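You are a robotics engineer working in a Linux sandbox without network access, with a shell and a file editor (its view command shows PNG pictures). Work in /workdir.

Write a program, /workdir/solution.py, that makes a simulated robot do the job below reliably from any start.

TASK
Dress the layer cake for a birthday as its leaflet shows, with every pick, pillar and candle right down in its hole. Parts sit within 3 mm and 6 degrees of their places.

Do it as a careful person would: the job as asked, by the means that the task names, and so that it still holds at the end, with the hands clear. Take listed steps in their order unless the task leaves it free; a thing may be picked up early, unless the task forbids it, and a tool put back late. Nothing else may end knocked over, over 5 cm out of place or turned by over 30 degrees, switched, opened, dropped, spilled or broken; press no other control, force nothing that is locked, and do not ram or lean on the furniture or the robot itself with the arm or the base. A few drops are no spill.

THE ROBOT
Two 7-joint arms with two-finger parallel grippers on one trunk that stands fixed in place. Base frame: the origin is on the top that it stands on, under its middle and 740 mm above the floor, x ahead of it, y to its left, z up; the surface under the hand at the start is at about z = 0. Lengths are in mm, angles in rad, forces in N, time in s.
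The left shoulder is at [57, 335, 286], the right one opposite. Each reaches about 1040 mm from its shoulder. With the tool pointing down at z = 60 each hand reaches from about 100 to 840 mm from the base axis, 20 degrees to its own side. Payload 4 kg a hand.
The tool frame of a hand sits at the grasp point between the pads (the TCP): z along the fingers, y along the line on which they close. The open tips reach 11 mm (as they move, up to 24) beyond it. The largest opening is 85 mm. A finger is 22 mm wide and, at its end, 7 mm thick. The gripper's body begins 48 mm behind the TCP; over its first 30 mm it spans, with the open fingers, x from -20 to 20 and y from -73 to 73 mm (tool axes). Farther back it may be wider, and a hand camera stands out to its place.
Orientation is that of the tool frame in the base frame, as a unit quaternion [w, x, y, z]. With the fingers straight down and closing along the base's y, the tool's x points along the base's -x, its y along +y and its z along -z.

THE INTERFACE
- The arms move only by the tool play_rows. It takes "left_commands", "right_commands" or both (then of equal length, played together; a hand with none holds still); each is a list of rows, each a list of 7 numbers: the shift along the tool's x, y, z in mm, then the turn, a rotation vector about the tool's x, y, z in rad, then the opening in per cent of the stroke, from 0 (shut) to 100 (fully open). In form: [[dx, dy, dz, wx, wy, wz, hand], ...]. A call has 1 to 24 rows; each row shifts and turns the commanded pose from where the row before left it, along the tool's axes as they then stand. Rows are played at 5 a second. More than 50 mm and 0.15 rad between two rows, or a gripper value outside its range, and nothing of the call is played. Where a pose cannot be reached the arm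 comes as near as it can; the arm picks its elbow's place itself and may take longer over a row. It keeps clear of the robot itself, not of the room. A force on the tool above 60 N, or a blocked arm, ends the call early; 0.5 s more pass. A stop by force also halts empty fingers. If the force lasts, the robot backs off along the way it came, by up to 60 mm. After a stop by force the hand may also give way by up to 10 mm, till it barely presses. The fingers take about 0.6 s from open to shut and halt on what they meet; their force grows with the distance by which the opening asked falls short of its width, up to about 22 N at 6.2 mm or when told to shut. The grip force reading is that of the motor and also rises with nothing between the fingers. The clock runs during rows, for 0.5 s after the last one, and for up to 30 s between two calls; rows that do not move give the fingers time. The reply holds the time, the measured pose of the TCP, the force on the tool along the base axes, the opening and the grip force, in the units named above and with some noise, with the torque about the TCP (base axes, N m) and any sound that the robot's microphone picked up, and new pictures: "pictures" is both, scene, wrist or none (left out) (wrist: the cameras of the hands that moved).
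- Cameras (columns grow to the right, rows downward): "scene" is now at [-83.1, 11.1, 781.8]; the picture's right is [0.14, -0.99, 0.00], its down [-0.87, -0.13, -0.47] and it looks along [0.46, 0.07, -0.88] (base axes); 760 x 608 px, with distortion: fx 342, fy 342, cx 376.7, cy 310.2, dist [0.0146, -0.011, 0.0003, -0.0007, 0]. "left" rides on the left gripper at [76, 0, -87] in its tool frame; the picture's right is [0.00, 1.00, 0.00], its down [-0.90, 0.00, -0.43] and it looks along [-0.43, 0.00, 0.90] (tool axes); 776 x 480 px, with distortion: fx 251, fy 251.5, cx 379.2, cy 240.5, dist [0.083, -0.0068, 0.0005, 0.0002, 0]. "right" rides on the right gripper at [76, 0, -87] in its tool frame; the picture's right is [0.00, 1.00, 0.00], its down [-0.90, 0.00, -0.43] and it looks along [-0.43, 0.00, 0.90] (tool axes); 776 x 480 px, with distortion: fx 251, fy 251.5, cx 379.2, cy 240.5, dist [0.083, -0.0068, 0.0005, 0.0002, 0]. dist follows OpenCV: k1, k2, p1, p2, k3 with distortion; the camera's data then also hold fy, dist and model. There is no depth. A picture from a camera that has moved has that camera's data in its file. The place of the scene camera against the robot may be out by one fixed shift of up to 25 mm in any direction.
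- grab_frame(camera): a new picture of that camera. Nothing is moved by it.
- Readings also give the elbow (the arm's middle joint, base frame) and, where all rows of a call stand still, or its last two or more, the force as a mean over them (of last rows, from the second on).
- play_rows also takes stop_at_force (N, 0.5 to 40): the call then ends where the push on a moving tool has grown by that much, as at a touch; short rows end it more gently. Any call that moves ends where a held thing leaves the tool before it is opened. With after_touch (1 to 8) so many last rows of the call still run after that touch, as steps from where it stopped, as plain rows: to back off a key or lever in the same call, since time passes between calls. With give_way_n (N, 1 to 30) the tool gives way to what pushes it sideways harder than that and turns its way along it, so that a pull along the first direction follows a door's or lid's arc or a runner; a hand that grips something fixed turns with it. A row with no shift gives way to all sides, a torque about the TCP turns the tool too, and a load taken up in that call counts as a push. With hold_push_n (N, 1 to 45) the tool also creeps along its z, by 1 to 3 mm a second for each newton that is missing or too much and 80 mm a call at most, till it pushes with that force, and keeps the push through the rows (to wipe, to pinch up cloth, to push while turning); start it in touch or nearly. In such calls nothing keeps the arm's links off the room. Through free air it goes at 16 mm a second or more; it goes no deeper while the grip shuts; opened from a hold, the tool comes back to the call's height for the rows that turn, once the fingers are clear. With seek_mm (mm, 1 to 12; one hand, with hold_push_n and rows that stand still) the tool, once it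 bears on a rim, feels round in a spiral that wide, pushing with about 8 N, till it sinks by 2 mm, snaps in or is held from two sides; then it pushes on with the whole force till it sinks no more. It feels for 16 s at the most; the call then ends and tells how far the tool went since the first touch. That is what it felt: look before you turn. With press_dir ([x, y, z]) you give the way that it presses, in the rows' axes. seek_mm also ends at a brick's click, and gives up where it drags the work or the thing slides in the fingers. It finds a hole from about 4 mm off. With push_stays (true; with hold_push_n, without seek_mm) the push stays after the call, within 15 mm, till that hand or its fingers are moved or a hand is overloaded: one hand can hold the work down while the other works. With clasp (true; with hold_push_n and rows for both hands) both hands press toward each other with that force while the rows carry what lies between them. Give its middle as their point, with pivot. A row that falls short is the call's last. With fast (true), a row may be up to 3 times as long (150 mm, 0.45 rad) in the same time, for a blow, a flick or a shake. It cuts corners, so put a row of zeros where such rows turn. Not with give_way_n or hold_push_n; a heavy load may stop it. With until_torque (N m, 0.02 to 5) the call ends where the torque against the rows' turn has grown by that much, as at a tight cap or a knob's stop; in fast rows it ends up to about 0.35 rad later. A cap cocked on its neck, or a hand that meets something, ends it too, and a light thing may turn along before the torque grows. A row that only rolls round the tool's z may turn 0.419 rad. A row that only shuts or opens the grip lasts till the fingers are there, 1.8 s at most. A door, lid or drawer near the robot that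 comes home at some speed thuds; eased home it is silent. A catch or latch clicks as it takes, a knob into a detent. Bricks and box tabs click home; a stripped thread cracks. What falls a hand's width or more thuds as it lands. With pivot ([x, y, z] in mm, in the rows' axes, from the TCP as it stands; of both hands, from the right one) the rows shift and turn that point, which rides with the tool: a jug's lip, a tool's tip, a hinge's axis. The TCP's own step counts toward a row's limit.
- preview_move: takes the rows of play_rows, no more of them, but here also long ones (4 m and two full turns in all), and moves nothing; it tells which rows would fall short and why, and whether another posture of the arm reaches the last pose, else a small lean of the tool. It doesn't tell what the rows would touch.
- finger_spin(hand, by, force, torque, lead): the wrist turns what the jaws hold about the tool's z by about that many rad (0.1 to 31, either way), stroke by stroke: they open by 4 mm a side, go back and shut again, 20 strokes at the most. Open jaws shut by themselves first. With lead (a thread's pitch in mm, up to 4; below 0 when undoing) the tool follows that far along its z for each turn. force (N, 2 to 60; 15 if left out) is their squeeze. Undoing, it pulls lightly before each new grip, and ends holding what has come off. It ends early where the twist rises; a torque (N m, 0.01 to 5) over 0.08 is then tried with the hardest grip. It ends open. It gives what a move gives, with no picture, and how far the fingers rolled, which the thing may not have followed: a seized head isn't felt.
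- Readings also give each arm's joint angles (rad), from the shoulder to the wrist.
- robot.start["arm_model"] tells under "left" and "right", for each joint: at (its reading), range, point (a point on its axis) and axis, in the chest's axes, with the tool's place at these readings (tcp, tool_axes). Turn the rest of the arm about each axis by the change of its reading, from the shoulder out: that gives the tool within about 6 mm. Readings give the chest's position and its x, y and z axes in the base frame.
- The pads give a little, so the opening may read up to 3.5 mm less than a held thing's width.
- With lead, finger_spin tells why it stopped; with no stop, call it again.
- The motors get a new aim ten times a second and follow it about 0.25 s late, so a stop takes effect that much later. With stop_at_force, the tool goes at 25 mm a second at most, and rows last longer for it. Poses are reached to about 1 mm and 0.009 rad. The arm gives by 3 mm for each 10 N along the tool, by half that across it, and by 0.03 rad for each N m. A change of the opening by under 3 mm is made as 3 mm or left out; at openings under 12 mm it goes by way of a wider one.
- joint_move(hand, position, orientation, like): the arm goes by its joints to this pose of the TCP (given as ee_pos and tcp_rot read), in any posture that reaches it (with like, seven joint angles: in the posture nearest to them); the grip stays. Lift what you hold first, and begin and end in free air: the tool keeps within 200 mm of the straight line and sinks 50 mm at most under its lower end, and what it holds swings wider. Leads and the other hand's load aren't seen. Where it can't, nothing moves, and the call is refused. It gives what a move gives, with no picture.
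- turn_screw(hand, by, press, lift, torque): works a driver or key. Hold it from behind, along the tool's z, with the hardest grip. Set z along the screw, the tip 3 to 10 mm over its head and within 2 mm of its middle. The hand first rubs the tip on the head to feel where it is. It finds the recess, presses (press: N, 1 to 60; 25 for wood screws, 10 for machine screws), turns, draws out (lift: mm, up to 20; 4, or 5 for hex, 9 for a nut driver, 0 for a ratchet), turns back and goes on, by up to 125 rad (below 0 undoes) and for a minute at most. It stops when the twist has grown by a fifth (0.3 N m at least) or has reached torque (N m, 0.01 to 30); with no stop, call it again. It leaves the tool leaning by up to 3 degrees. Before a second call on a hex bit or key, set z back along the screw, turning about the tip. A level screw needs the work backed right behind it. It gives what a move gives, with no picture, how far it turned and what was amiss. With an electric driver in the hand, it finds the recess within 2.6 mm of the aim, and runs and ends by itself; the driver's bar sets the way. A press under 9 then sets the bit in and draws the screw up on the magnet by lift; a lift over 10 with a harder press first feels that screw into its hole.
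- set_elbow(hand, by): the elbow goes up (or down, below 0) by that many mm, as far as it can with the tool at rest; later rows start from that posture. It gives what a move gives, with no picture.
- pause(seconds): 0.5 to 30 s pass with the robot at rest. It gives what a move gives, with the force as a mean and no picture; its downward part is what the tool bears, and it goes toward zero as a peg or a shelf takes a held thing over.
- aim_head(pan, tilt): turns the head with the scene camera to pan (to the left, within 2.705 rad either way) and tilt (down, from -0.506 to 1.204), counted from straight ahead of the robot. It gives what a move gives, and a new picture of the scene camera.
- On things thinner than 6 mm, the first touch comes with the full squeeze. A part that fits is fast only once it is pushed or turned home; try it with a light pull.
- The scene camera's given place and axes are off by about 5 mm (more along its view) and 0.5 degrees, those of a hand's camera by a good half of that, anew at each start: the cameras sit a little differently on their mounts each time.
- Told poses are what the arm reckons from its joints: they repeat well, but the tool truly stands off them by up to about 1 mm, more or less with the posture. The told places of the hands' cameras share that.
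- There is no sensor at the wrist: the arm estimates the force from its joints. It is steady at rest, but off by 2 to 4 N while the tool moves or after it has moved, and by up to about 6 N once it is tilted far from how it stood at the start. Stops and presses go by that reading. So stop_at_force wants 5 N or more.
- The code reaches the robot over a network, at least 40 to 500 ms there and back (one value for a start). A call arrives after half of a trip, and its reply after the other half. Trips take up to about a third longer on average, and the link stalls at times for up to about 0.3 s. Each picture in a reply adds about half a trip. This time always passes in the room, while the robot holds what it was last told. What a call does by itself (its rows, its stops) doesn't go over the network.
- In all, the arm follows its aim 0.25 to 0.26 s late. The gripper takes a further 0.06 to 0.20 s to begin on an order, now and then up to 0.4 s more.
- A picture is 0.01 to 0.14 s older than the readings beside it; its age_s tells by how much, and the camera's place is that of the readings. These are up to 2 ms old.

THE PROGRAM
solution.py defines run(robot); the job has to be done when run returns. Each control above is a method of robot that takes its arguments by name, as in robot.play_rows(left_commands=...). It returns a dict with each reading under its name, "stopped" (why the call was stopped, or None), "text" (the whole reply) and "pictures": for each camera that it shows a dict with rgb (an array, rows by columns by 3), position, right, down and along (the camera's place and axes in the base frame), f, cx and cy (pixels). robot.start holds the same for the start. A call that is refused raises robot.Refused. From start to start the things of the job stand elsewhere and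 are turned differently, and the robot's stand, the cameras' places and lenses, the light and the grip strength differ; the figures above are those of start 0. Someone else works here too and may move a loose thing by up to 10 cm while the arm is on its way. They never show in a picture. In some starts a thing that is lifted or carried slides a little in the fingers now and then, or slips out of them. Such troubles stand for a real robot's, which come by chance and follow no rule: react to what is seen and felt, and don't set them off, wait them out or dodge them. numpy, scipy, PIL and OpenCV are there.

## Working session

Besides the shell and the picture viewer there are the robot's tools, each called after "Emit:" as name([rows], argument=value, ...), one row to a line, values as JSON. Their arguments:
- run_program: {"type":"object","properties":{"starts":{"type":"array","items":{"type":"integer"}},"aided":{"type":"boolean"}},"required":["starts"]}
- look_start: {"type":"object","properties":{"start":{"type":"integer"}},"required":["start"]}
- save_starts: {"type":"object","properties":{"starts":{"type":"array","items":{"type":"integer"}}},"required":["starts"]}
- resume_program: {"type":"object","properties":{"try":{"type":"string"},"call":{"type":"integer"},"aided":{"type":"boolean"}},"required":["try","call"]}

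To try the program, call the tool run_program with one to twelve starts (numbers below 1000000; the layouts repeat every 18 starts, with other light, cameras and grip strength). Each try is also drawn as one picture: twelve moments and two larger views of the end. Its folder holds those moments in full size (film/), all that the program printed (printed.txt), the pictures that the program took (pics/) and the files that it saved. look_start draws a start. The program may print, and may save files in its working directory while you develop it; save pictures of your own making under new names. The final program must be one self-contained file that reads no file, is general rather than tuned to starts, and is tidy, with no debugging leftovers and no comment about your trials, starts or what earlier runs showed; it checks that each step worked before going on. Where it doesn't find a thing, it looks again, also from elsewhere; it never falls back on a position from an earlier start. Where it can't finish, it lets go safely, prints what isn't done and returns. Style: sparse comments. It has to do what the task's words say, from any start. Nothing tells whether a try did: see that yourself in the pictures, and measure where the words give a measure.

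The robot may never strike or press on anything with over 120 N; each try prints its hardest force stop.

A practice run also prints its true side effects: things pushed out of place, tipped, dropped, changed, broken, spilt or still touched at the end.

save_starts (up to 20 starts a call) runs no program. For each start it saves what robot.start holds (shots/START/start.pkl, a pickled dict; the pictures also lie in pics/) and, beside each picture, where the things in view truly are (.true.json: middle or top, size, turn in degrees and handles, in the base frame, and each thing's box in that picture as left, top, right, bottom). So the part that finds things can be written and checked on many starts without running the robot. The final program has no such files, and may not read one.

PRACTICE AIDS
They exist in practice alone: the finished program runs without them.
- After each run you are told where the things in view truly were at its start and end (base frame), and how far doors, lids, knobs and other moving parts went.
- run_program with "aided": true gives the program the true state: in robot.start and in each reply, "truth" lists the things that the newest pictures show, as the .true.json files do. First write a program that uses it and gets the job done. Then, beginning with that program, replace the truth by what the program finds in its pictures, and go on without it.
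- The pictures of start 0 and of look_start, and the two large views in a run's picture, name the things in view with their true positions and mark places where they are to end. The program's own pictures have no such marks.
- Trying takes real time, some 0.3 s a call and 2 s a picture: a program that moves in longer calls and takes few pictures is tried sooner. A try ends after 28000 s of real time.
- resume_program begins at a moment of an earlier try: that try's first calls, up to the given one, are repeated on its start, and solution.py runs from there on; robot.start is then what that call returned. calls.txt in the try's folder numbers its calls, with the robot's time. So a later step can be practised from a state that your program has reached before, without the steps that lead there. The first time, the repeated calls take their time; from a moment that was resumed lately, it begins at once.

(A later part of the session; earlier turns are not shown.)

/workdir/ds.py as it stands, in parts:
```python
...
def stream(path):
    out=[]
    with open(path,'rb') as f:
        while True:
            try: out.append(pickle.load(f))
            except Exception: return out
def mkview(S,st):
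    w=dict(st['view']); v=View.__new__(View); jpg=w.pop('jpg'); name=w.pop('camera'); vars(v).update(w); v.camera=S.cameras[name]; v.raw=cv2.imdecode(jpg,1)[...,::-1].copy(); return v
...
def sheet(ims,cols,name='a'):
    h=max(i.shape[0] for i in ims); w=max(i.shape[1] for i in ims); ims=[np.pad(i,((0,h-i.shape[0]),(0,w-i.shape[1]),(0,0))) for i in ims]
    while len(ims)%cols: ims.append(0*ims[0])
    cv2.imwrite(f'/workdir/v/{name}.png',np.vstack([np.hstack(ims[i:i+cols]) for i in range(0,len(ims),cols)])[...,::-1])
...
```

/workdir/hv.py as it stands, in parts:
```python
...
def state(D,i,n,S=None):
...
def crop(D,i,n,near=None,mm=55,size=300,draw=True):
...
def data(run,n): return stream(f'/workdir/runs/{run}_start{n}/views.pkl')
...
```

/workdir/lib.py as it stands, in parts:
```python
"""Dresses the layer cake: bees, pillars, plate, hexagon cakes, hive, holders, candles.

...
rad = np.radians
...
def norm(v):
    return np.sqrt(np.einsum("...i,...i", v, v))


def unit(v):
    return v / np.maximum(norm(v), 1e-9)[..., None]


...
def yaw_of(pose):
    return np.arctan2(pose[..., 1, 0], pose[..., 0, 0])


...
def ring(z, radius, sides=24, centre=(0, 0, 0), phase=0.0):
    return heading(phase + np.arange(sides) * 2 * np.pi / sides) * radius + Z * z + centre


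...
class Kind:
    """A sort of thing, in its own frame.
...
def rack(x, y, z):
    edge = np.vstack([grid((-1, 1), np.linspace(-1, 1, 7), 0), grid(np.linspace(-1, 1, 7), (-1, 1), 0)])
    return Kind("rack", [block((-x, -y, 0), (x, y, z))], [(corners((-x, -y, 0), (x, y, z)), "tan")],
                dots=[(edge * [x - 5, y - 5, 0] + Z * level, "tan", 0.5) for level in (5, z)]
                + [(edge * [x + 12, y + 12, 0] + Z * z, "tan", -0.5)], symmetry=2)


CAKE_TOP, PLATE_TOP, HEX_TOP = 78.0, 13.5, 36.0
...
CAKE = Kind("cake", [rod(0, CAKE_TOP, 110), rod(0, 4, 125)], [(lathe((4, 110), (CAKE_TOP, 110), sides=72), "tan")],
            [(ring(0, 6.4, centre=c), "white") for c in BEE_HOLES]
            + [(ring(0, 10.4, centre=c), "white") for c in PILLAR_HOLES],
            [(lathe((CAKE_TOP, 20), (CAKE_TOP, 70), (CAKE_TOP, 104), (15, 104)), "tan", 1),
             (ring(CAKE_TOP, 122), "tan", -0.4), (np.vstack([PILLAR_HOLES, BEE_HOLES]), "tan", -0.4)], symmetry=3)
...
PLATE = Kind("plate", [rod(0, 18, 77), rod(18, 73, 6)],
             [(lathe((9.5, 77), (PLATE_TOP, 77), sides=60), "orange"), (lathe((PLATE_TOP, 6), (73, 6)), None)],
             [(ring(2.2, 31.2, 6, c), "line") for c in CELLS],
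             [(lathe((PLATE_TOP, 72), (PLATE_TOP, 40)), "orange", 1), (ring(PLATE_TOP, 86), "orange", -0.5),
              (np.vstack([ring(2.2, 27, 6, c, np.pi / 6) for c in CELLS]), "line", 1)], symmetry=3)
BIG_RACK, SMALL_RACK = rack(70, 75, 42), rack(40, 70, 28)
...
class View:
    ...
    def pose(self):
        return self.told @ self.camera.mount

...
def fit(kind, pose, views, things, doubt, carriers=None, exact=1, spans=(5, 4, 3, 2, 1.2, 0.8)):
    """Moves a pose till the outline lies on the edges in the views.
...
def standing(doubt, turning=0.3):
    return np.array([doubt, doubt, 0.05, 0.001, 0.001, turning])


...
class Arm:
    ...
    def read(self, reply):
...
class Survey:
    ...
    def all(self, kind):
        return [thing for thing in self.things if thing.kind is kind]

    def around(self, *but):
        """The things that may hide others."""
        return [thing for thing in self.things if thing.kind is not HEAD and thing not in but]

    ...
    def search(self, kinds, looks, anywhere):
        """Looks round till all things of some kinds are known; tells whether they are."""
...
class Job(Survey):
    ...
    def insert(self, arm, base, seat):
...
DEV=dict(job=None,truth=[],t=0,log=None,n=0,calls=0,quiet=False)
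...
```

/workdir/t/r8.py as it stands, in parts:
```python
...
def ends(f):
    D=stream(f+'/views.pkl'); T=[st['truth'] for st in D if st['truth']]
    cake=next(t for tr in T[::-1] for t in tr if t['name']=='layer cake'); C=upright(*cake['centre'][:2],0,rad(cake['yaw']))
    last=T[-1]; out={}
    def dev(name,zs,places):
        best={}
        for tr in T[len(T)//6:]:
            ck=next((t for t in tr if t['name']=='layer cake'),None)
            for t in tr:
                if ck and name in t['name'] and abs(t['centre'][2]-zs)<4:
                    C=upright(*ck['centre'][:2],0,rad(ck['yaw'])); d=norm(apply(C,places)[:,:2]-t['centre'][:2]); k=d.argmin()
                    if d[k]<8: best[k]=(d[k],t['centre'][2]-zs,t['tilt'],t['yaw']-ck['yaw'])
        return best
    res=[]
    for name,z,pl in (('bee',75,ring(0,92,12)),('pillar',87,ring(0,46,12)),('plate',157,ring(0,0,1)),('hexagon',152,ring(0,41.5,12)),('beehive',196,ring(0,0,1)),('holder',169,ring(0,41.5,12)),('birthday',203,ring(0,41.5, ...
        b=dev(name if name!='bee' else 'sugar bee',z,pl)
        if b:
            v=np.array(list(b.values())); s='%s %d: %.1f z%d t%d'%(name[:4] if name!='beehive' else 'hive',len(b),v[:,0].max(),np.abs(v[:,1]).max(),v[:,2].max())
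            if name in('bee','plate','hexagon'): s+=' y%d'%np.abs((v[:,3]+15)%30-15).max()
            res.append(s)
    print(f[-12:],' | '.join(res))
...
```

```bash
cd /workdir && awk '$1>=1990 && $1<=2275' runs/027_start131/log.txt | grep -v -E 'settle|side off' | cut -c1-170; python t/r8.py '027*'
```

```text
1997 1220 278   push holder left [ 0.3 -0.  -0.9] [ 98.5 -26.4   0. ]
1999 1222 279   refit holder match 0.63 n 26 vote 0.62 shown 0.86 d [ 0.9  0.  -0. ] [ 0.   0.  -2.1]
1999 1222 279   anew holder [ 308. -115.    8.] 0.58 -> 0.52 d [ 0.2 -1.4  0. ] [ 0.  -0.  -0.2]
1999 1222 279   refit rack match 0.51 n 65 vote 0.78 shown 0.60 d [-0.8 -1.1 -0. ] [ 0.   0.  -0.3]
1999 1222 279   refit candle match 0.91 n 26 vote 0.55 shown 0.67 d [2.7 0.7 0. ] [-0.   0.  -4.2]
1999 1222 279   refit holder match 0.72 n 43 vote 0.63 shown 0.93 d [3.3 1.  0. ] [ 0.  -0.  -7.3]
2014 1227 279 !!  the holder can't be gripped where it is
2018 1230 280   cake 0.42 0.42 [ 1.4  0.2 -0. ] 3.1 
2018 1230 280   explore [ 385. -204.    7.] ['holder']
2022 1233 282   cake 0.43 0.43 [ 1.2  0.2 -0. ] 2.1 
2022 1233 282   cand holder 0.67 [ 374. -192.    8.] -0.0
2022 1233 282 == holder at [ 373.7 -192.4    7.6] yaw 143 tilt 90 TRUE [-0.7 -1.6 -0.6] yaw 38.0 tilt 90
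2029 1236 283   refit holder match 0.75 n 43 vote 0.84 shown 1.00 d [-0.9 -1.2 -0. ] [0.  0.  0.4]
2029 1236 283   refit rack match 0.46 n 108 vote 0.74 shown 0.98 d [-0.3 -0.2 -0. ] [-0.  -0.   0.3]
2029 1236 283   refit candle match 0.90 n 30 vote 0.95 shown 0.56 d [-1.5 -0.4 -0. ] [-0.  -0.  -3.6]
2037 1238 283   plan left hand over w 4 gap 1.0 [-0.3 -0.1 -1. ] [-4.3 -0.  22.4] [ 1.  -0.  -0.1]
2041 1240 284   refit holder match 0.81 n 45 vote 0.86 shown 1.00 d [ 1.   1.2 -0. ] [ 0.   0.  -0.2]
2041 1240 284   refit rack match 0.45 n 107 vote 0.84 shown 0.92 d [ 0.2  1.2 -0. ] [ 0.  -0.  -0.4]
2041 1240 284   refit candle match 0.95 n 28 vote 0.96 shown 0.67 d [ 0.3  1.2 -0. ] [ 0. -0.  4.]
2044 1242 285   refit holder match 0.80 n 69 vote 0.83 shown 0.86 d [-0.5  0.4 -0. ] [-0.  -0.  -0.1]
2044 1242 285   refit rack match 0.43 n 100 vote 0.82 shown 0.89 d [-0.3  0.3  0. ] [-0. -0.  0.]
2044 1242 285   refit candle match 0.95 n 41 vote 0.96 shown 0.56 d [-1.2  0.4  0. ] [ 0.  -0.  -4.1]
2048 1245 285 STOP play_rows stopped in row 4 (left hand): the force on the tool changed by as much as was asked; the c
2048 1245 285 !!  the left arm did not get there: stopped in row 4 (left hand): the force on the tool changed by as much as was asked; the commanded pose now lies on the 
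2053 1248 286   cake 0.42 0.43 [ 1.6  0.2 -0. ] 2.3 
2053 1248 286 == holder at [ 312.1 -115.8    7.6] yaw 73 tilt 90 TRUE [-3.1 -2.2  1.4] yaw 164.0 tilt 96
2059 1249 286   plan left move w 15 gap 3.6 [-0.   0.3 -1. ] [-19.1   0.   27. ] [ 1.  -0.  -0.3]
2062 1251 287   refit holder match 0.71 n 54 vote 0.82 shown 0.86 d [-1.6  0.6 -0. ] [ 0. -0.  3.]
2065 1253 288   refit holder match 0.62 n 66 vote 0.67 shown 0.86 d [-0.1  0.7 -0. ] [-0.  -0.   0.4]
2073 1260 288   closed 15.5 [ 0.4  0.1 -0.3] [-1.7  0.7 -0.2] at [ 310.4 -114.7    7.6] yaw 76 tilt 90 TRUE [-1.4 -3.3  1.4] yaw 164.0 tilt 96
2090 1268 288 !!  the holder has to be gripped anew
2093 1270 289   cake 0.40 0.42 [ 1.6  0.3 -0. ] 2.8 
2093 1270 289   explore [ 406. -138.    7.] ['holder']
2099 1273 291   cake 0.34 0.34 [ 1.3  0.2 -0. ] 2.3 
2099 1273 291   cand holder 0.68 [ 405. -129.    8.] -0.0
2099 1273 291 == holder at [ 405.  -129.3    7.6] yaw 71 tilt 90 TRUE [-0.   0.3 -0.6] yaw 163.0 tilt 90
2104 1275 292   refit holder match 0.78 n 43 vote 0.85 shown 1.00 d [-0.3  0.6 -0. ] [ 0.  -0.  -0.3]
2111 1277 292   plan left hand over w 4 gap 6.0 [-0.  0. -1.] [-3.3  0.  17.5] [ 1. -0.  0.]
2115 1279 293   refit holder match 0.80 n 47 vote 0.88 shown 1.00 d [ 1.6  1.  -0. ] [ 0.  -0.  -0.2]
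2118 1281 294   refit holder match 0.84 n 55 vote 0.62 shown 1.00 d [-0.3  0.1 -0. ] [ 0.  -0.  -0.3]
2126 1288 294   closed 3.7 [-0.6 -0.1 -0.3] [-0.7 -0.7 -1.1] at [ 405.9 -127.9    7.6] yaw 72 tilt 90 TRUE [-0.9 -1.1  0.4] yaw 162.0 tilt 90
2135 1293 296   grip holder match 0.66 (0.69) n 123 d [ 0.6 -0.1 -0.3] [0.6 1.9 0.6] w 3.7
2137 1295 298   grip holder match 0.61 (0.63) n 131 d [-0.1 -0.1  0.1] [-0.   0.   0.5] w 3.7
2141 1297 298   taken 15.9 [-3.2 -1.5  0.5] [-0.2 -1.5 -3. ] at [ 450.9 -177.9  219.2] yaw -69 tilt 41 TRUE [ 0.1 -1.1  0.8] yaw -98.0 tilt 43
2155 1303 299   refit hexagon cake match 0.69 n 58 vote 0.33 shown 1.00 d [-0.1 -3.5  0. ] [-0. -0. -0.]
2165 1307 301   refit hexagon cake match 0.63 n 62 vote 0.36 shown 0.89 d [0.1 0.3 0. ] [ 0. -0. -0.]
2165 1307 301   grip holder match 0.57 (0.60) n 93 d [-0.2  0.1 -0.4] [ 0.9 -1.8 -0.7] w 15.9
2173 1315 301   tip at [245.5  11.6 190.5] yaw 150 tilt 0 TRUE [-0.5  0.4  0.5] yaw 127.0 tilt 1
2189 1336 301    free [-1.6 -1.4 -0.8 -1.2 -1.1 -1.7 -2.1 -1.  -0.8 -1.  -0.3 -0.5 -0.5  0.2  0.4 -0.5 -0.7 -1.1 -0.6  0.  -0.6] [-1.6 -0.1 -0.6] [ 0.8  0.5 -0.2]
2193 1339 303   refit hexagon cake match 0.69 n 67 vote 0.36 shown 0.89 d [0.3 0.2 0. ] [-0.  0. -0.]
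2193 1339 303   seated 0.73 n 92 at [244.5  11.7 167.1] yaw 179 tilt 1 TRUE [-0.5  0.3  1.9] yaw 127.0 tilt 0
2193 1339 303   off [ 0.6  0.1 -0.5] [ 1.1 -0.2 -0.7]
2194 1341 304   cake 0.42 0.30 [ 1.9  0.4 -0. ] 3.1 
2194 1341 304 == holder at [ 373.3 -192.1    7.6] yaw 139 tilt 90 TRUE [-0.3 -1.9 -0.6] yaw 38.0 tilt 90
2203 1343 304   plan left hand over w 4 gap 1.6 [-0.3 -0.1 -1. ] [-4.3  0.  22.4] [ 1.   0.  -0.1]
2206 1345 305   refit holder match 0.80 n 45 vote 0.84 shown 1.00 d [ 0.6 -0.3 -0. ] [ 0.   0.  -0.1]
2206 1345 305   refit rack match 0.45 n 107 vote 0.84 shown 0.92 d [ 0.6 -0.1 -0. ] [-0.  -0.  -0.2]
2206 1345 305   refit candle match 0.95 n 28 vote 0.96 shown 0.67 d [ 0.7 -0.3 -0. ] [ 0.  -0.   0.7]
2209 1347 306   refit holder match 0.81 n 70 vote 0.80 shown 0.93 d [-0.5  0.  -0. ] [-0.  -0.  -0.1]
2209 1347 306   refit rack match 0.33 n 99 vote 0.80 shown 0.90 d [-0.3  0.2 -0. ] [0.  0.  0.1]
2209 1347 306   refit candle match 0.95 n 42 vote 0.96 shown 0.56 d [-1.   0.1  0. ] [ 0.  -0.   4.1]
2216 1353 306 STOP play_rows stopped in row 4 (left hand): the force on the tool changed by as much as was asked; the c
2216 1353 306 !!  the left arm did not get there: stopped in row 4 (left hand): the force on the tool changed by as much as was asked; the commanded pose now lies on the 
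2218 1355 307   cake 0.41 0.27 [ 1.   0.4 -0. ] 3.3 
2218 1355 307 == holder at [ 373.4 -192.3    7.6] yaw 137 tilt 90 TRUE [-0.4 -1.7 -0.6] yaw 38.0 tilt 90
2223 1357 308   refit holder match 0.72 n 48 vote 0.49 shown 1.00 d [ 1.1 -0.4 -0. ] [-0.  -0.  -2.2]
2223 1357 308   refit rack match 0.63 n 30 vote 0.91 shown 0.38 d [-0.1 -0.5 -0. ] [-0.   0.  -0.7]
2223 1357 308   refit candle match 0.89 n 28 vote 0.64 shown 0.67 d [ 2.  -0.4  0. ] [0.  0.  4.8]
2227 1358 308   plan left hand over w 4 gap 2.0 [-0.3 -0.1 -1. ] [-4.3  0.  22.4] [ 1.   0.  -0.1]
2230 1360 309   refit holder match 0.80 n 45 vote 0.84 shown 1.00 d [-0.5  0.4 -0. ] [0.  0.  0.1]
2230 1360 309   refit rack match 0.45 n 107 vote 0.84 shown 0.90 d [-0.1  0.5 -0. ] [ 0.  -0.  -0.1]
2230 1360 309   refit candle match 0.92 n 30 vote 0.96 shown 0.67 d [-0.9  0.1  0. ] [ 0.  -0.  -0.3]
2233 1362 310   refit holder match 0.81 n 69 vote 0.83 shown 0.86 d [-0.5  0.4 -0. ] [-0. -0. -0.]
2233 1362 310   refit rack match 0.33 n 94 vote 0.82 shown 0.88 d [ 0.   1.5 -0. ] [ 0.  -0.   0.2]
2233 1362 310   refit candle match 0.96 n 42 vote 0.96 shown 0.56 d [-1.3  0.5  0. ] [ 0. -0. -0.]
2236 1364 310 STOP play_rows stopped in row 4 (left hand): the force on the tool changed by as much as was asked; the c
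2236 1364 310 !!  the left arm did not get there: stopped in row 4 (left hand): the force on the tool changed by as much as was asked; the commanded pose now lies on the 
2241 1367 311   cake 0.41 0.26 [ 1.5  0.2 -0. ] 3.1 
2241 1367 311 == holder at [ 373.3 -192.     7.6] yaw 139 tilt 90 TRUE [-0.3 -2.  -0.6] yaw 38.0 tilt 90
2246 1368 311   push holder left [-0.2 -0.3 -0.9] [ 66.7 -38.5   0. ]
2249 1370 312   refit holder match 0.90 n 44 vote 0.97 shown 1.00 d [ 0.4 -0.5 -0. ] [ 0.  -0.   0.2]
2249 1370 312   refit rack match 0.47 n 108 vote 0.93 shown 0.93 d [ 0.3 -1.9 -0. ] [ 0.  -0.  -0.1]
2249 1370 312   refit candle match 0.93 n 23 vote 0.94 shown 0.67 d [ 1.2 -1.  -0. ] [0.  0.  2.2]
2263 1375 312 !!  the holder can't be gripped where it is
2263 1377 313   cake 0.41 0.28 [ 1.   0.4 -0. ] 3.5 
2263 1377 313   explore [ 397. -219.    7.] ['holder']
2267 1380 315   cake 0.43 0.43 [ 1.1  0.3 -0. ] 1.9 
2267 1380 315   cand holder 0.69 [ 402. -213.    8.] -0.0
2267 1380 315 == holder at [ 402.4 -213.5    7.6] yaw 12 tilt 90 TRUE [-0.4 -1.5 -0.6] yaw -80.0 tilt 90
2275 1383 316   refit holder match 0.73 n 47 vote 0.88 shown 1.00 d [-0.4 -1.5 -0. ] [ 0.  -0.  -0.2]
027_start114 bee 6: 1.0 z0 t0 y1 | pill 3: 1.4 z0 t0 | plat 1: 1.4 z0 t0 y0 | hexa 3: 2.0 z0 t0 y1 | hive 1: 2.2 z0 t0 | hold 3: 1.3 z0 t0 | birt 3: 1.3 z0 t0
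027_start115 bee 6: 1.1 z0 t0 y1 | pill 3: 1.0 z0 t0 | plat 1: 1.0 z0 t0 y0 | hexa 3: 1.3 z0 t0 y1 | hive 1: 1.4 z0 t0 | hold 3: 2.1 z0 t0 | birt 3: 1.3 z0 t0
027_start116 bee 6: 1.0 z0 t0 y1 | pill 3: 1.2 z0 t0 | plat 1: 0.0 z0 t0 y0 | hexa 3: 1.3 z0 t0 y0 | hive 1: 1.4 z0 t0 | hold 3: 1.3 z0 t0 | birt 3: 1.3 z0 t0
027_start118 bee 6: 1.6 z0 t0 y0 | pill 3: 1.0 z0 t0 | plat 1: 1.4 z0 t0 y1 | hexa 3: 3.0 z0 t0 y1 | hive 1: 1.0 z0 t0 | hold 3: 3.0 z0 t0 | birt 3: 3.9 z0 t0
027_start130 bee 6: 1.4 z0 t0 y1 | pill 3: 1.0 z0 t0 | plat 1: 1.0 z0 t0 y0 | hexa 3: 2.7 z0 t0 y1 | hive 1: 2.0 z0 t0 | hold 3: 3.2 z0 t0 | birt 3: 3.2 z0 t0
027_start131 bee 6: 1.2 z0 t0 y4 | pill 3: 1.0 z0 t0 | plat 1: 1.4 z0 t0 y0 | hexa 3: 2.5 z0 t0 y1 | hive 1: 1.4 z0 t0 | hold 3: 2.1 z0 t0 | birt 3: 2.0 z0 t0
```

```bash
cd /workdir && cat t/at.py; cat hv.py | head -40
```

```text
"""python t/at.py RUN N x,y,z [count] [mm] [first last] -> best views of a place"""
import sys; sys.path.insert(0,'/workdir')
from hv import *
def best(run,n,p,count=5,mm=60,lo=0,hi=None,D=None):
    D=D or data(run,n); p=np.array(p,float); sc=[]; S=state(D,0,n)
    for i in range(lo,hi or len(D)):
        w=D[i]['view']; told=w['told']; loc=(p-told[:3,3])@told[:3,:3]
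        if loc[2]>30 and abs(loc[0]/loc[2])<1.2 and abs(loc[1]/loc[2])<.8: sc.append((w['focal'][0]/norm(loc),i,unit(told[:3,3]-p)))
    sc.sort(key=lambda x:-x[0]); got=[]
    for s,i,d in sc:
        if len(got)<count and all(norm(d-e)>.25 for _,e in got): got.append((i,d))
    return [crop(D,i,n,p,mm,draw=False) for i,_ in sorted(got,key=lambda x:x[0])]
if __name__=='__main__':
    a=sys.argv; sheet(best(a[1],int(a[2]),eval(a[3]),*map(int,a[4:])),5)
"""held views: python hv.py RUN N i j k ... -> crops around the held thing (or place) in those records"""
import sys
from ds import *
def state(D,i,n,S=None):
    st=D[i]; S=S or Job(fake.Fake(n%18))
    for k,c in st['cams'].items(): vars(S.cameras[k]).update(c)
    S.things[:]=[]
    for k,p,pl in st['things']: S.things.append(Thing(getattr(lib,k),p.copy())); S.things[-1].placed=pl
    if S.all(CAKE): S.cake=S.all(CAKE)[0]; S.leaflet=S.all(LEAFLET)[0]
    for a,d in zip(S.arms,st['arms']):
        a.pose,a.q,a.width,a.grip=d['pose'],d['q'],d['width'],d['grip']; a.held=S.things[d['held']] if d['held'] is not None else None
    return S
def crop(D,i,n,near=None,mm=55,size=300,draw=True):
    S=state(D,i,n); v=mkview(S,D[i])
    th=min(S.things[4:],key=lambda t:norm(t.centre-near)) if near is not None else next(a.held for a in S.arms if a.held)
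    c=th.centre if near is None else np.array(near,float); u=v.project(c).round(); half=int(mm*v.scale(c)); k=size/(2*half)
    im=cv2.resize(cv2.getRectSubPix(v.raw,(2*half,2*half),tuple(map(float,u-.5))),(size,size),interpolation=cv2.INTER_CUBIC)
    if draw:
        p,_,_=outline(th.kind,th.pose,v,S.around(th))
        for a in (v.project(apply(th.pose,p))-u+half+.5)*k-.5: cv2.circle(im,tuple((a*16).round().astype(int).tolist()),10,(255,0,0),-1,cv2.LINE_AA,4)
    cv2.putText(im,'%d %s t%d'%(i,v.camera.name,D[i]['t']),(2,12),0,.45,(0,0,255),1); return im
def data(run,n): return stream(f'/workdir/runs/{run}_start{n}/views.pkl')
if __name__=='__main__':
    run,n=sys.argv[1],int(sys.argv[2]); D=data(run,n); ims=[]; near=None; mm=55
    for a in sys.argv[3:]:
        if a=='held': near=None
        elif a[0]=='w': mm=int(a[1:])
        elif ',' in a: near=np.array(eval(a),float)
        else:
            for i in (range(int(a.split('-')[0]),int(a.split('-')[1])+1) if '-' in a else [int(a)]): ims.append(crop(D,i,n,near,mm))
    sheet(ims,5)
```

```bash
cd /workdir && cat > t/s1.py <<'EOF'
"""radial places of seated hexes, holders and candles from the truths"""
import sys,glob,re; sys.path.insert(0,'/workdir')
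from hv import *
R={k:[] for k in('hexagon','holder','birthday','pillar','sugar')}; P=[]
for f in sorted(glob.glob('/workdir/runs/02[4-7]*')):
    try: D=stream(f+'/views.pkl')
    except Exception: continue
    T=[st['truth'] for st in D if st['truth']]
    pl=[t for tr in T for t in tr if 'plate' in t['name'] and abs(t['centre'][2]-157)<2]
    ck=[t for tr in T for t in tr if t['name']=='layer cake']
    if not pl: continue
    pl=pl[-1]; ck=ck[-1]; P.append(np.r_[np.subtract(pl['centre'],ck['centre'])[:2],(pl['yaw']-ck['yaw']+30)%60-30])
    for name,z,ref in(('hexagon',152,pl),('holder',169,pl),('birthday',203,pl),('pillar',87,ck),('sugar',75,ck)):
        best={}
        for tr in T:
            for t in tr:
                d=np.subtract(t['centre'],ref['centre'])[:2]
                if name in t['name'] and abs(t['centre'][2]-z)<1.5 and norm(d)<100 and t['tilt']<2:
                    a=np.degrees(np.arctan2(d[1],d[0]))-ref['yaw']; best[round(a/30)%12]=(norm(d),rad((a+15)%30-15)*norm(d))
        R[name]+=list(best.values())
for k,v in R.items():
    v=np.array(v); print(k,len(v),'r %.2f sd %.2f  tang %.2f sd %.2f'%(v[:,0].mean(),v[:,0].std(),v[:,1].mean(),v[:,1].std()))
P=np.array(P); print('plate',len(P),P.mean(0),P.std(0),np.abs(P).max(0)); print(P.T)
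EOF
python t/s1.py; grep -h -B3 -A3 'felt' runs/02[67]*/log.txt | grep -E 'felt|tip' | cut -c1-150 | head -40
```

```text
hexagon 60 r 41.00 sd 0.73  tang -0.03 sd 0.68
holder 60 r 40.91 sd 0.97  tang 0.00 sd 0.67
birthday 60 r 40.88 sd 0.91  tang 0.01 sd 0.81
pillar 60 r 46.00 sd 0.63  tang -0.05 sd 0.64
sugar 115 r 91.86 sd 0.53  tang -0.06 sd 0.65
plate 20 [-0.05 -0.65  0.15] [0.74 0.73 0.36] [1. 2. 1.]
[[ 0.  1.  1. -1.  0.  1. -1.  0. -1. -1. -1.  0.  0.  0. -1.  0.  0.  1.  0.  1.]
 [-2.  0. -1.  0. -1. -1.  0. -1. -1. -1.  0.  0.  0. -2. -1. -1.  0. -1. -1.  1.]
 [ 0.  0.  0.  0.  0.  0.  0.  0.  0.  0.  0.  1.  1.  0.  0.  0.  0.  1.  0.  0.]]
 932 556 128   tip at [380.2  60.4 126.3] yaw 1 tilt 1 TRUE [ 0.8 -0.4 -0.3] yaw 86.0 tilt 0
 959 584 128    felt 0.4 [-0.2 -0.1 -1.  -0.7 -0.6 -0.2 -0.5 -0.8 -0.6 -0.5 -1.2 -0.6 -1.3 -1.3  0.  -0.6  0.2 -0.2  0.2  0.1 -0.1  0.7  1.3 -0.9 -0.8
1507 923 198   tip at [356.3  24.6 161.3] yaw 120 tilt 0 TRUE [-0.3 -0.6 -1.3] yaw -30.0 tilt 1
1524 936 198    felt -0.4 [-0.5 -0.6 -0.7 -0.1 -0.1 -0.3 -0.4 -0.2 -0.2  0.   1.   2.3] [ 1.1 -0.1  2.6] [ 0.3 -0.9 -0.2] None
1581 970 208   tip at [335.8  61.  214.3] yaw -32 tilt 0
1598 988 208    felt 0.4 [-0.8 -0.8 -0.5 -0.3 -0.3 -0.2 -0.2  0.5 -1.2 -1.2 -1.  -0.6 -0.4 -0.4  0.3  0.   1.3] [0.1 0.8 2.7] [ 0.3 -0.9  0.4] None
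1687 1034 220   tip at [351.5  97.2 187.8] yaw -59 tilt 0 TRUE [ 0.5 -0.2  1.2] yaw 30.0 tilt 1
1697 1045 220    felt 14.2 [1.  0.2 1.3 1.3 2.5 2.  3.  3.1 3.5 4.3] [1.7 0.1 4.7] [-0.3 -0.5 -0.9] None
2231 1337 297   tip at [353.9  95.  218.4] yaw 16 tilt 1 TRUE [ 1.1  0.  -0.4] yaw -92.0 tilt 0
2248 1355 297    felt -0.4 [-0.3 -0.3 -0.8 -0.2  0.2  0.2 -0.1  0.4  1.2  1.2  1.   1.3  0.1  0.5  1.6  1.3  1.3] [ 0.6 -1.4  3. ] [ 0.8 -0.6 -1.2] No
 265 151  49   tip at [264.5  14.3 107.7] yaw -60 tilt 0
 273 159  49    felt 24.6 [-1.  -1.4 -1.4 -1.7 -1.5 -1.3 -1.5] [-0.7 -0.6  2. ] [-1.4  0.4 -1. ] None
 571 339  84   tip at [422.9  13.9 108.4] yaw 60 tilt 0 TRUE [-0.9  0.1 -3.4] yaw 59.0 tilt 1
 592 363  84    felt 0.4 [-0.6 -0.2 -1.1 -1.2 -1.2  0.2 -1.  -1.  -0.5  0.2  0.6  0.7  0.4  0.7  0.4  0.5 -0.3 -0.8 -0.7 -1.6  0.4  0.6  0.4] [-1.1  0
 768 472 113   tip at [343.8 151.8 108.5] yaw 180 tilt 0
 789 497 113    felt -0.4 [ 0.   0.  -0.6 -1.6 -0.6 -0.6 -0.2  0.  -0.3 -1.  -1.4 -1.6 -0.8 -0.2  0.  -0.4  0.2 -0.5 -0.5 -1.  -1.1 -1.3 -1.6 -1.5] [ 
 849 533 123   tip at [319.7  99.8 126.5] yaw -121 tilt 0 TRUE [-0.7 -0.8  0.5] yaw 164.0 tilt 0
 874 562 123    felt -0.4 [-2.4 -2.  -2.  -1.8 -2.1 -2.1 -1.2 -0.4 -0.3 -0.4  1.   0.1 -1.7 -1.2 -0.6 -0.8 -0.5 -1.  -1.5 -0.6 -0.5 -1.5 -1.5 -1.4 -1.
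 935 595 133   tip at [319.6  19.5 127. ] yaw 46 tilt 0 TRUE [-0.6  0.5 -0. ] yaw -31.0 tilt 1
 960 624 133    felt -0.4 [-1.5 -1.1 -1.  -1.1 -0.7 -0.5 -0.4 -0.6 -0.3 -0.5  0.1  0.7  1.2  0.9  0.2 -0.1 -0.6 -0.6  0.3  0.6  0.2  1.  -0.6 -0.8 -0.
1346 893 193   tip at [365.2  95.  161.6] yaw -120 tilt 0 TRUE [-1.2 -1.  -0.6] yaw -90.0 tilt 1
1363 907 193    felt -0.4 [-1.3 -1.2 -1.4 -1.3 -1.3 -1.  -1.  -0.5 -0.2 -0.2  0.9  0.7] [-1.9 -0.2  2.6] [ 0.5  0.2 -0.6] None
1697 976 261   tip at [350.6 -29.4 126.1] yaw -43 tilt 0 TRUE [0.4 0.4 0.9] yaw -119.0 tilt 0
1720 1003 261    felt 1.2 [-0.8  0.3 -0.2 -0.3  0.1  0.2  0.   0.1  0.4  0.6  0.5  0.5  0.8  1.2  1.8  2.2  3.2  3.2  2.5  2.9  2.6  2.8  1.7  0.3  0.
2145 1277 331   tip at [372.   10.  213.8] yaw 49 tilt 0
2160 1295 331    felt 0.4 [1.  1.1 1.2 1.3 1.7 1.9 2.3 2.1 2.7 2.8 2.8 3.1 2.3 1.7 1.3 1.7 4. ] [-0.9 -1.2  7.1] [ 0.2 -0.2 -0.5] None
2553 1579 389   tip at [330.7   8.4 217.9] yaw 77 tilt 0 TRUE [0.3 0.6 0.1] yaw -31.0 tilt 1
2567 1596 389    felt 0.4 [0.7 1.  0.8 1.6 2.6 2.  1.9 2.6 1.9 1.4 1.6 1.5 2.  0.8 2.1 2.7] [-0.3 -1.3  4.8] [ 0.  -0.4 -0.6] None
 575 341  86   tip at [396.1 -70.4 108.1] yaw 54 tilt 0
 585 352  86    felt 22.2 [-1.3 -1.  -1.3 -1.2 -1.1 -1.5 -1.3 -1.3  0.2  1.3] [1.  2.1 2.2] [ 0.2 -0.1 -1.2] None
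 937 564 131   tip at [329.5  74.2 107.5] yaw 175 tilt 0
 944 572 131    felt 24.6 [2.4 2.6 2.6 1.9 3.2 1.6 1.6] [2.4 2.6 6.3] [ 1.4 -0.7 -1.3] None
 955 583 133   tip at [330.1  74.2 107.3] yaw 175 tilt 0
 962 591 133    felt 24.6 [0.4 0.5 2.1 1.5 1.4 0.7 0.6] [4.1 3.9 6.9] [ 1.5 -1.2 -1.5] None
 970 598 135   tip at [331.   74.4 107.4] yaw 175 tilt 0
 977 606 135    felt 24.6 [-0.7 -0.4 -0.3  0.3  0.2  0.2  1.1] [2.5 3.6 9. ] [ 2.2 -0.5 -1.9] None
1536 1025 212   tip at [344.2  16.  160.2] yaw -126 tilt 0 TRUE [-0.2 -0.  -0.2] yaw 25.0 tilt 0
1553 1038 212    felt 0.4 [ 0.4  0.1  0.   0.  -0.1  0.1 -0.9 -0.5  1.   1.   2. ] [3.8 2.9 4.4] [ 0.2 -0.  -0.7] None
1607 1072 223   tip at [320.7 -19.  214.2] yaw -7 tilt 0
1623 1090 223    felt 0.4 [ 0.3  0.4  0.8  0.8  0.2  0.2  1.5  1.6  0.1 -0.8 -0.7 -0.5 -0.4 -1.6 -1.4 -0.3 -0.2] [ 0.6 -0.6  3.6] [ 1.4  0.  -3.3] Non
```

```bash
cd /workdir && cat > t/s2.py <<'EOF'
"""fit the plate with other cell radii / sizes"""
import sys,glob,re; sys.path.insert(0,'/workdir')
from hv import *
DEV['quiet']=True
def plate(rc,rv,z=2.2):
    C=ring(PLATE_TOP,rc,3)
    return Kind("plate",PLATE.solids,PLATE.hulls,[(ring(z,rv,6,c),"line") for c in C],PLATE.dots,3)
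opts=[(rc,rv) for rc in (40,40.5,41,41.5,42,42.5) for rv in (30.2,30.7,31.2,31.7)]
K={o:plate(*o) for o in opts}
res=[]
for run,n in [('027',114),('027',115),('027',116),('027',118),('027',130),('027',131),('026',108),('026',109)]:
    D=data(run,n); got=0
    for i in range(30,len(D)):
        st=D[i]
        if st['view']['camera']=='scene': continue
        pl=[t for t in st['things'] if t[0]=='PLATE']
        if not pl or any(t[0]=='HEXAGON' and t[2] for t in st['things']): continue
        told=st['view']['told']; loc=(pl[0][1][:3,3]-told[:3,3])@told[:3,:3]
        if loc[2]<30 or norm(loc)>230 or norm(loc[:2])>0.6*loc[2] or unit(told[:3,3]-pl[0][1][:3,3])[2]<0.75: continue
        S=state(D,i,n); th=S.all(PLATE)[0]
        if any(a.held is th for a in S.arms): continue
        v=mkview(S,st)
        row=[fit(K[o],th.pose,[v],S.around(th),standing(3,0.05))[1:] for o in opts]
        if row[0][1]<200: continue
        res.append([r[0] for r in row]); got+=1
        if got>=4: break
res=np.array(res); print(len(res)); np.set_printoptions(precision=3); print(res.mean(0).reshape(6,4))
EOF
python t/s2.py
```

```text
30
[[0.53  0.594 0.61  0.584]
 [0.525 0.637 0.667 0.621]
 [0.55  0.618 0.68  0.65 ]
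 [0.539 0.565 0.622 0.634]
 [0.476 0.492 0.538 0.554]
 [0.418 0.442 0.463 0.47 ]]
```

```bash
cd /workdir && python - <<'EOF'
s=open('t/s2.py').read()
s=s.replace("opts=[(rc,rv) for rc in (40,40.5,41,41.5,42,42.5) for rv in (30.2,30.7,31.2,31.7)]","opts=[(rc,rv,z) for z in (0.5,1.5,2.5,3.5,4.5) for rc in (40.4,40.7,41,41.3) for rv in (30.9,31.2,31.5)]").replace("reshape(6,4)","reshape(5,4,3)")
s=s.replace("unit(told[:3,3]-pl[0][1][:3,3])[2]<0.75","unit(told[:3,3]-pl[0][1][:3,3])[2]<0.6")
open('t/s2b.py','w').write(s)
EOF
python t/s2b.py
```

```text
31
[[[0.609 0.61  0.611]
  [0.621 0.646 0.654]
  [0.605 0.66  0.689]
  [0.585 0.655 0.701]]

 [[0.646 0.651 0.646]
  [0.655 0.679 0.677]
  [0.642 0.686 0.702]
  [0.619 0.673 0.703]]

 [[0.654 0.657 0.635]
  [0.658 0.674 0.655]
  [0.639 0.671 0.667]
  [0.604 0.646 0.656]]

 [[0.628 0.618 0.582]
  [0.619 0.629 0.59 ]
  [0.596 0.613 0.591]
  [0.555 0.578 0.567]]

 [[0.57  0.545 0.493]
  [0.554 0.54  0.498]
  [0.521 0.521 0.487]
  [0.487 0.486 0.463]]]
```

```bash
cd /workdir && python t/at.py 027 114 578,250,14 5 85 16 && python -c "
import cv2;print(cv2.imread('v/a.png').shape)"
```

```text
(300, 1500, 3)
```

View /workdir/v/a.png

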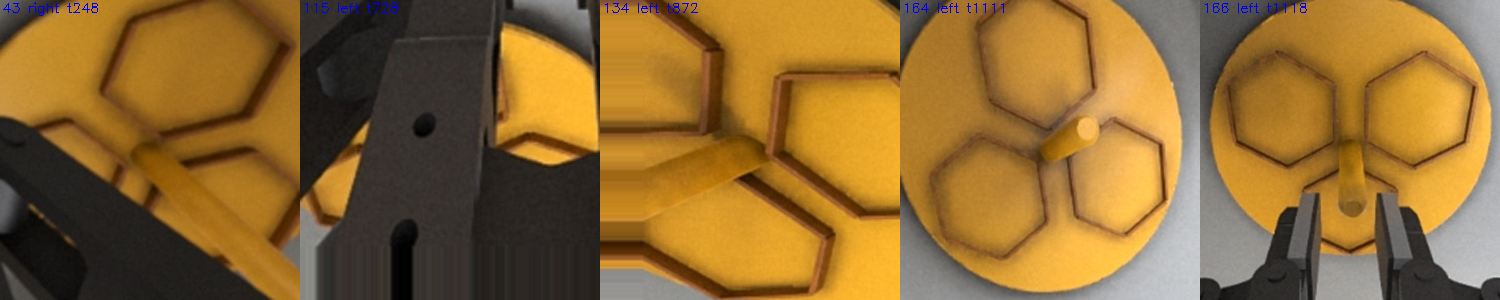

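```bash
cd /workdir && cat > t/s3.py <<'EOF'
import sys,glob,re; sys.path.insert(0,'/workdir')
from hv import *
out=[]
for f in sorted(glob.glob('/workdir/runs/'+sys.argv[1])):
    try: D=stream(f+'/views.pkl')
    except Exception: continue
    pl=[t for st in D if st['truth'] for t in st['truth'] if 'plate' in t['name'] and abs(t['centre'][2]-157)<2]
    if not pl: continue
    pc=np.array(pl[-1]['centre'][:2]); L=open(f+'/log.txt').read().splitlines(); kind=None
    for j,l in enumerate(L):
        m=re.search(r'== (\w+)',l)
        if m: kind=m.group(1)
        m=re.search(r'tip at \[(.*?)\].*TRUE \[(.*?)\]',l)
        if m and kind=='hexagon':
            a=np.array(m.group(1).split(),float); d=np.array(m.group(2).split(),float); v=int(l.split()[2])
            mine=[t for t in D[v-1]['things'] if t[0]=='PLATE'][0][1][:2,3]
            nxt=' '.join(L[j+1:j+8]); felt=re.search(r'felt ([\d.-]+)',L[j+1]); ok=not(felt and float(felt.group(1))>2.1) and 'does not sit' not in nxt
            out.append((norm(a[:2]-mine),norm(a[:2]+d[:2]-pc),ok))
o=np.array(out); np.set_printoptions(precision=2); print(len(o),o.mean(0),o.std(0)); print(np.sort(o[o[:,2]==0,1])); print(np.sort(o[o[:,2]==1,1]))
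EOF
python t/s3.py '02[4-7]*'
```

```text
65 [42.09 41.74  0.92] [0.44 0.95 0.27]
[40.31 41.59 42.49 43.42 43.83]
[38.48 40.01 40.31 40.31 40.31 40.82 40.82 41.   41.   41.01 41.01 41.01 41.01 41.05 41.18 41.18 41.18 41.18 41.18 41.18 41.23 41.34 41.34 41.48 41.59 41.59 41.59 41.68 41.68 41.68 41.68 41.68 41.68
 41.68 42.   42.   42.   42.   42.   42.01 42.01 42.01 42.06 42.06 42.06 42.06 42.19 42.19 42.3  42.49 42.54 42.54 43.01 43.01 43.05 43.05 43.05 43.05 43.42 43.91]
```

```bash
cd /workdir && cat > t/s4.py <<'EOF'
import sys,glob,re,collections,numpy as np
np.set_printoptions(precision=1,suppress=True,linewidth=200)
R=collections.defaultdict(list); F=collections.Counter(); M=collections.defaultdict(list)
for f in sorted(sum([glob.glob('/workdir/runs/'+p) for p in sys.argv[1:]],[])):
    L=open(f+'/log.txt').read().splitlines(); kind=None
    for j,l in enumerate(L):
        m=re.search(r'== (\w+)',l)
        if m: kind=m.group(1)
        m=re.search(r'  off \[(.*?)\] \[(.*?)\]',l)
        if m and 'side' not in l:
            R[kind].append(np.array((m.group(1)+' '+m.group(2)).split(),float)); M[kind].append(float(re.search(r'seated ([\d.]+)',L[j-1]).group(1)))
        m=re.search(r'!!  (.*)',l)
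        if m: F[m.group(1)[:95]]+=1
for k,v in R.items():
    v=np.array(v); print(k,len(v),'med',np.median(v,0),'mad',1.48*np.median(np.abs(v-np.median(v,0)),0),'max',np.abs(v).max(0),'merit',np.percentile(M[k],[0,10,50]).round(2).tolist())
for k,c in F.most_common(): print(c,k)
EOF
python t/s4.py '02[67]*'
```

```text
bee 71 med [-0.1  0.  -0.1  0.2  0.2 -0.2] mad [0.4 0.4 0.6 0.9 1.3 0.9] max [1.3 1.2 1.6 3.1 3.2 2.9] merit [0.46, 0.54, 0.59]
pillar 34 med [ 0.2  0.   0.3  0.1  0.1 -0.1] mad [0.4 0.3 0.3 0.1 0.4 0.7] max [0.8 0.7 0.9 0.7 0.9 1.8] merit [0.61, 0.63, 0.69]
plate 10 med [ 0.1  0.1 -0.6  0.   0.1 -0.1] mad [0.4 0.2 0.2 0.1 0.1 0.4] max [0.8 0.6 0.9 0.2 0.3 0.6] merit [0.53, 0.54, 0.58]
hexagon 30 med [-0.9  0.   1.2  0.1  0.  -0.2] mad [0.7 0.3 0.4 0.3 0.4 0.4] max [1.9 0.9 2.2 1.3 0.9 1.2] merit [0.6, 0.61, 0.67]
hive 12 med [-0.1 -0.3  1.6 -0.9  0.9 -0.2] mad [0.6 0.6 1.1 1.3 1.8 0.6] max [1.3 1.5 3.3 2.9 2.5 1. ] merit [0.53, 0.57, 0.61]
holder 30 med [ 0.   0.  -0.1  0.5  0.3  0.1] mad [0.4 0.4 0.4 1.  1.6 0.4] max [1.3 0.7 1.1 2.8 3.  1.1] merit [0.58, 0.68, 0.72]
candle 30 med [ 0.   0.   0.6 -0.1  0.1  0. ] mad [0.4 0.3 0.4 0.3 0.4 0.3] max [0.9 0.4 1.1 1.1 2.4 1.3] merit [0.57, 0.63, 0.73]
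41 the fingers missed the pillar
36 the bee can't be gripped where it is
30 the left arm did not get there: stopped in row 3 (left hand): the force on the tool changed by 
10 the pillar lies otherwise than it seemed
9 the pillar is not where it was
6 the holder has to be gripped anew
5 the left arm did not get there: stopped in row 4 (left hand): the force on the tool changed by 
4 the other hand can't get at the holder
4 the fingers missed the bee
3 the bee has to be gripped anew
3 the hexagon cake can't be made out in the hand
3 the bee is not where it was
3 the holder can't be gripped where it is
2 the left arm did not get there: stopped in row 7 (left hand): the force on the tool changed by 
2 the left arm did not get there: stopped in row 2 (left hand): the force on the tool changed by 
2 the pillar can't be gripped where it is
2 the holder can't be brought to its place
2 the cake is not where it was
1 the hexagon cake has left the fingers
1 the holder is not where it was
1 the bee has slid in the fingers
1 the left arm did not get there: stopped in row 9 (left hand): the force on the tool changed by 
1 the left arm did not get there: stopped in row 18 (left hand): the force on the tool changed by
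1 the hexagon cake has to be gripped anew
1 the hive does not sit in its place
1 the right arm did not get there: stopped in row 6 (right hand): the held thing left the tool; t
1 the right arm did not get there: stopped in row 10 (right hand): the force on the tool changed 
1 the pillar has to be gripped anew
1 the left arm did not get there: stopped in row 4 (left hand): the held thing left the tool; the
1 the right arm did not get there: stopped in row 11 (right hand): the force on the tool changed 
1 the left arm did not get there: stopped in row 5 (left hand): the held thing left the tool; the
1 the holder has slid in the fingers
1 there is no place to look from
1 the left arm did not get there: stopped in row 6 (left hand): the held thing left the tool; the
1 the plate has to be gripped anew
1 the hive is not where it was
```

```bash
cd /workdir && cat > t/s5.py <<'EOF'
import sys; sys.path.insert(0,'/workdir')
from hv import *
D=data('027',131)
ims=[]
for i in (282,283,284,305):
    S=state(D,i,131); r=S.all(SMALL_RACK)[0]
    ims.append(crop(D,i,131,r.centre,95,480)); print(r.pose[:3,3],np.degrees(yaw_of(r.pose)))
ims+= [crop(D,i,131,S.all(CAKE)[0].centre,150,480) for i in (201,203)]
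sheet(ims,3)
EOF
python t/s5.py
```

```text
[ 298.46 -251.11   -0.03] 165.06158930737
[ 298.13 -251.29   -0.05] 165.2841019127556
[ 298.29 -250.15   -0.07] 164.92391535370368
[ 298.4  -250.1    -0.08] 164.92381500067995
```

View /workdir/v/a.png

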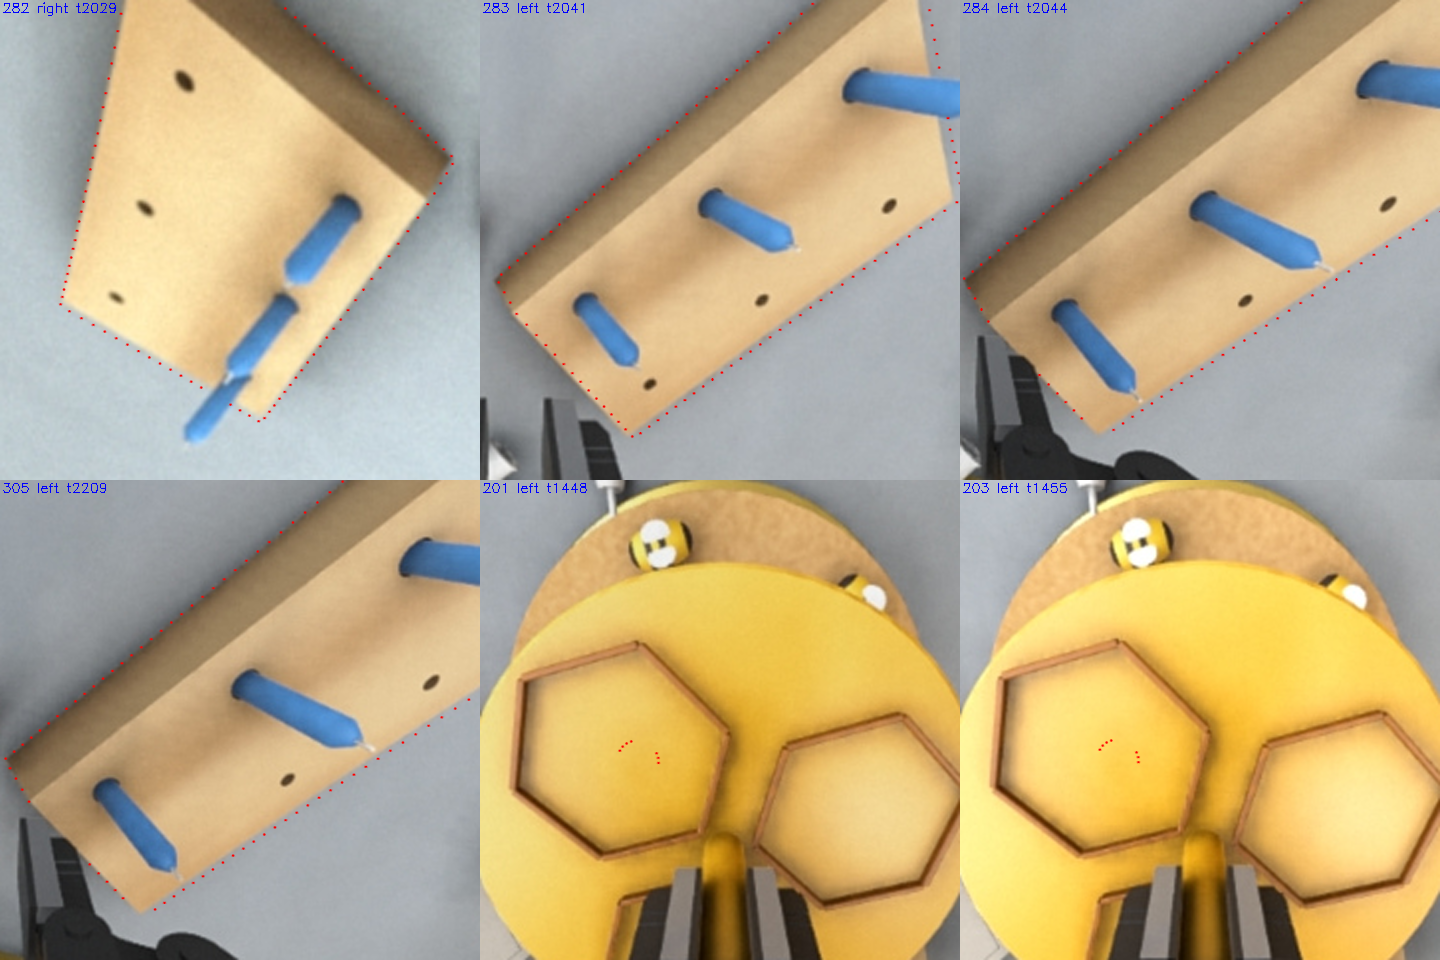

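```bash
cd /workdir && cat > t/s6.py <<'EOF'
import sys,glob,re; sys.path.insert(0,'/workdir')
from hv import *
DEV['quiet']=True
def gather(name,kind,runs,per=3):
    out=[]
    for run,n in runs:
        D=data(run,n); got=0; last=-99
        for i in range(14,len(D)):
            st=D[i]
            if st['view']['camera']=='scene' or i-last<12: continue
            pl=[t for t in st['things'] if t[0]==name]
            if not pl: continue
            told=st['view']['told']; c=pl[0][1][:3,3]; loc=(c-told[:3,3])@told[:3,:3]
            if loc[2]<30 or norm(loc)>260 or abs(loc[0])>0.7*loc[2] or not -.55<loc[1]/loc[2]<.1: continue
            S=state(D,i,n); th=S.all(kind)[0]; v=mkview(S,st)
            if fit(kind,th.pose,[v],S.around(th),standing(3,0.05))[2]<85: continue
            out.append((v,th.pose,S.around(th),copy.deepcopy(v.camera))); out[-1][0].camera=out[-1][3]; got+=1; last=i
            if got>=per: break
    return out
import copy
runs=[('027',114),('027',115),('027',116),('027',118),('027',130),('027',131),('026',108),('026',109)]
np.set_printoptions(precision=3)
for name,kind,xs,ys,zs in(('SMALL_RACK',SMALL_RACK,(38,39,40,41),(67,68,69,70),(26,27,28)),('BIG_RACK',BIG_RACK,(68,69,70,71),(73,74,75,76),(40,41,42))):
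    G=gather(name,kind,runs); print(name,len(G))
    r=[np.mean([fit(K,p,[v],th,standing(3,0.05))[1] for v,p,th,_ in G]) for z in zs for x in xs for y in ys for K in [rack(x,y,z)]]
    print(np.reshape(r,(3,4,4)))
EOF
python t/s6.py
```

```text
SMALL_RACK 24
[[[0.4   0.407 0.43  0.516]
  [0.432 0.452 0.463 0.536]
  [0.603 0.626 0.641 0.709]
  [0.418 0.437 0.448 0.515]]

 [[0.394 0.401 0.46  0.45 ]
  [0.497 0.512 0.556 0.564]
  [0.565 0.582 0.625 0.63 ]
  [0.402 0.417 0.461 0.464]]

 [[0.407 0.426 0.486 0.435]
  [0.558 0.568 0.625 0.559]
  [0.486 0.51  0.565 0.503]
  [0.413 0.427 0.485 0.418]]]
BIG_RACK 17
[[[0.423 0.443 0.486 0.51 ]
  [0.395 0.42  0.469 0.519]
  [0.485 0.511 0.562 0.601]
  [0.53  0.537 0.573 0.629]]

 [[0.423 0.435 0.555 0.467]
  [0.413 0.432 0.546 0.462]
  [0.562 0.577 0.694 0.605]
  [0.458 0.469 0.588 0.497]]

 [[0.417 0.454 0.535 0.414]
  [0.507 0.54  0.603 0.502]
  [0.544 0.566 0.653 0.533]
  [0.439 0.464 0.537 0.428]]]
```

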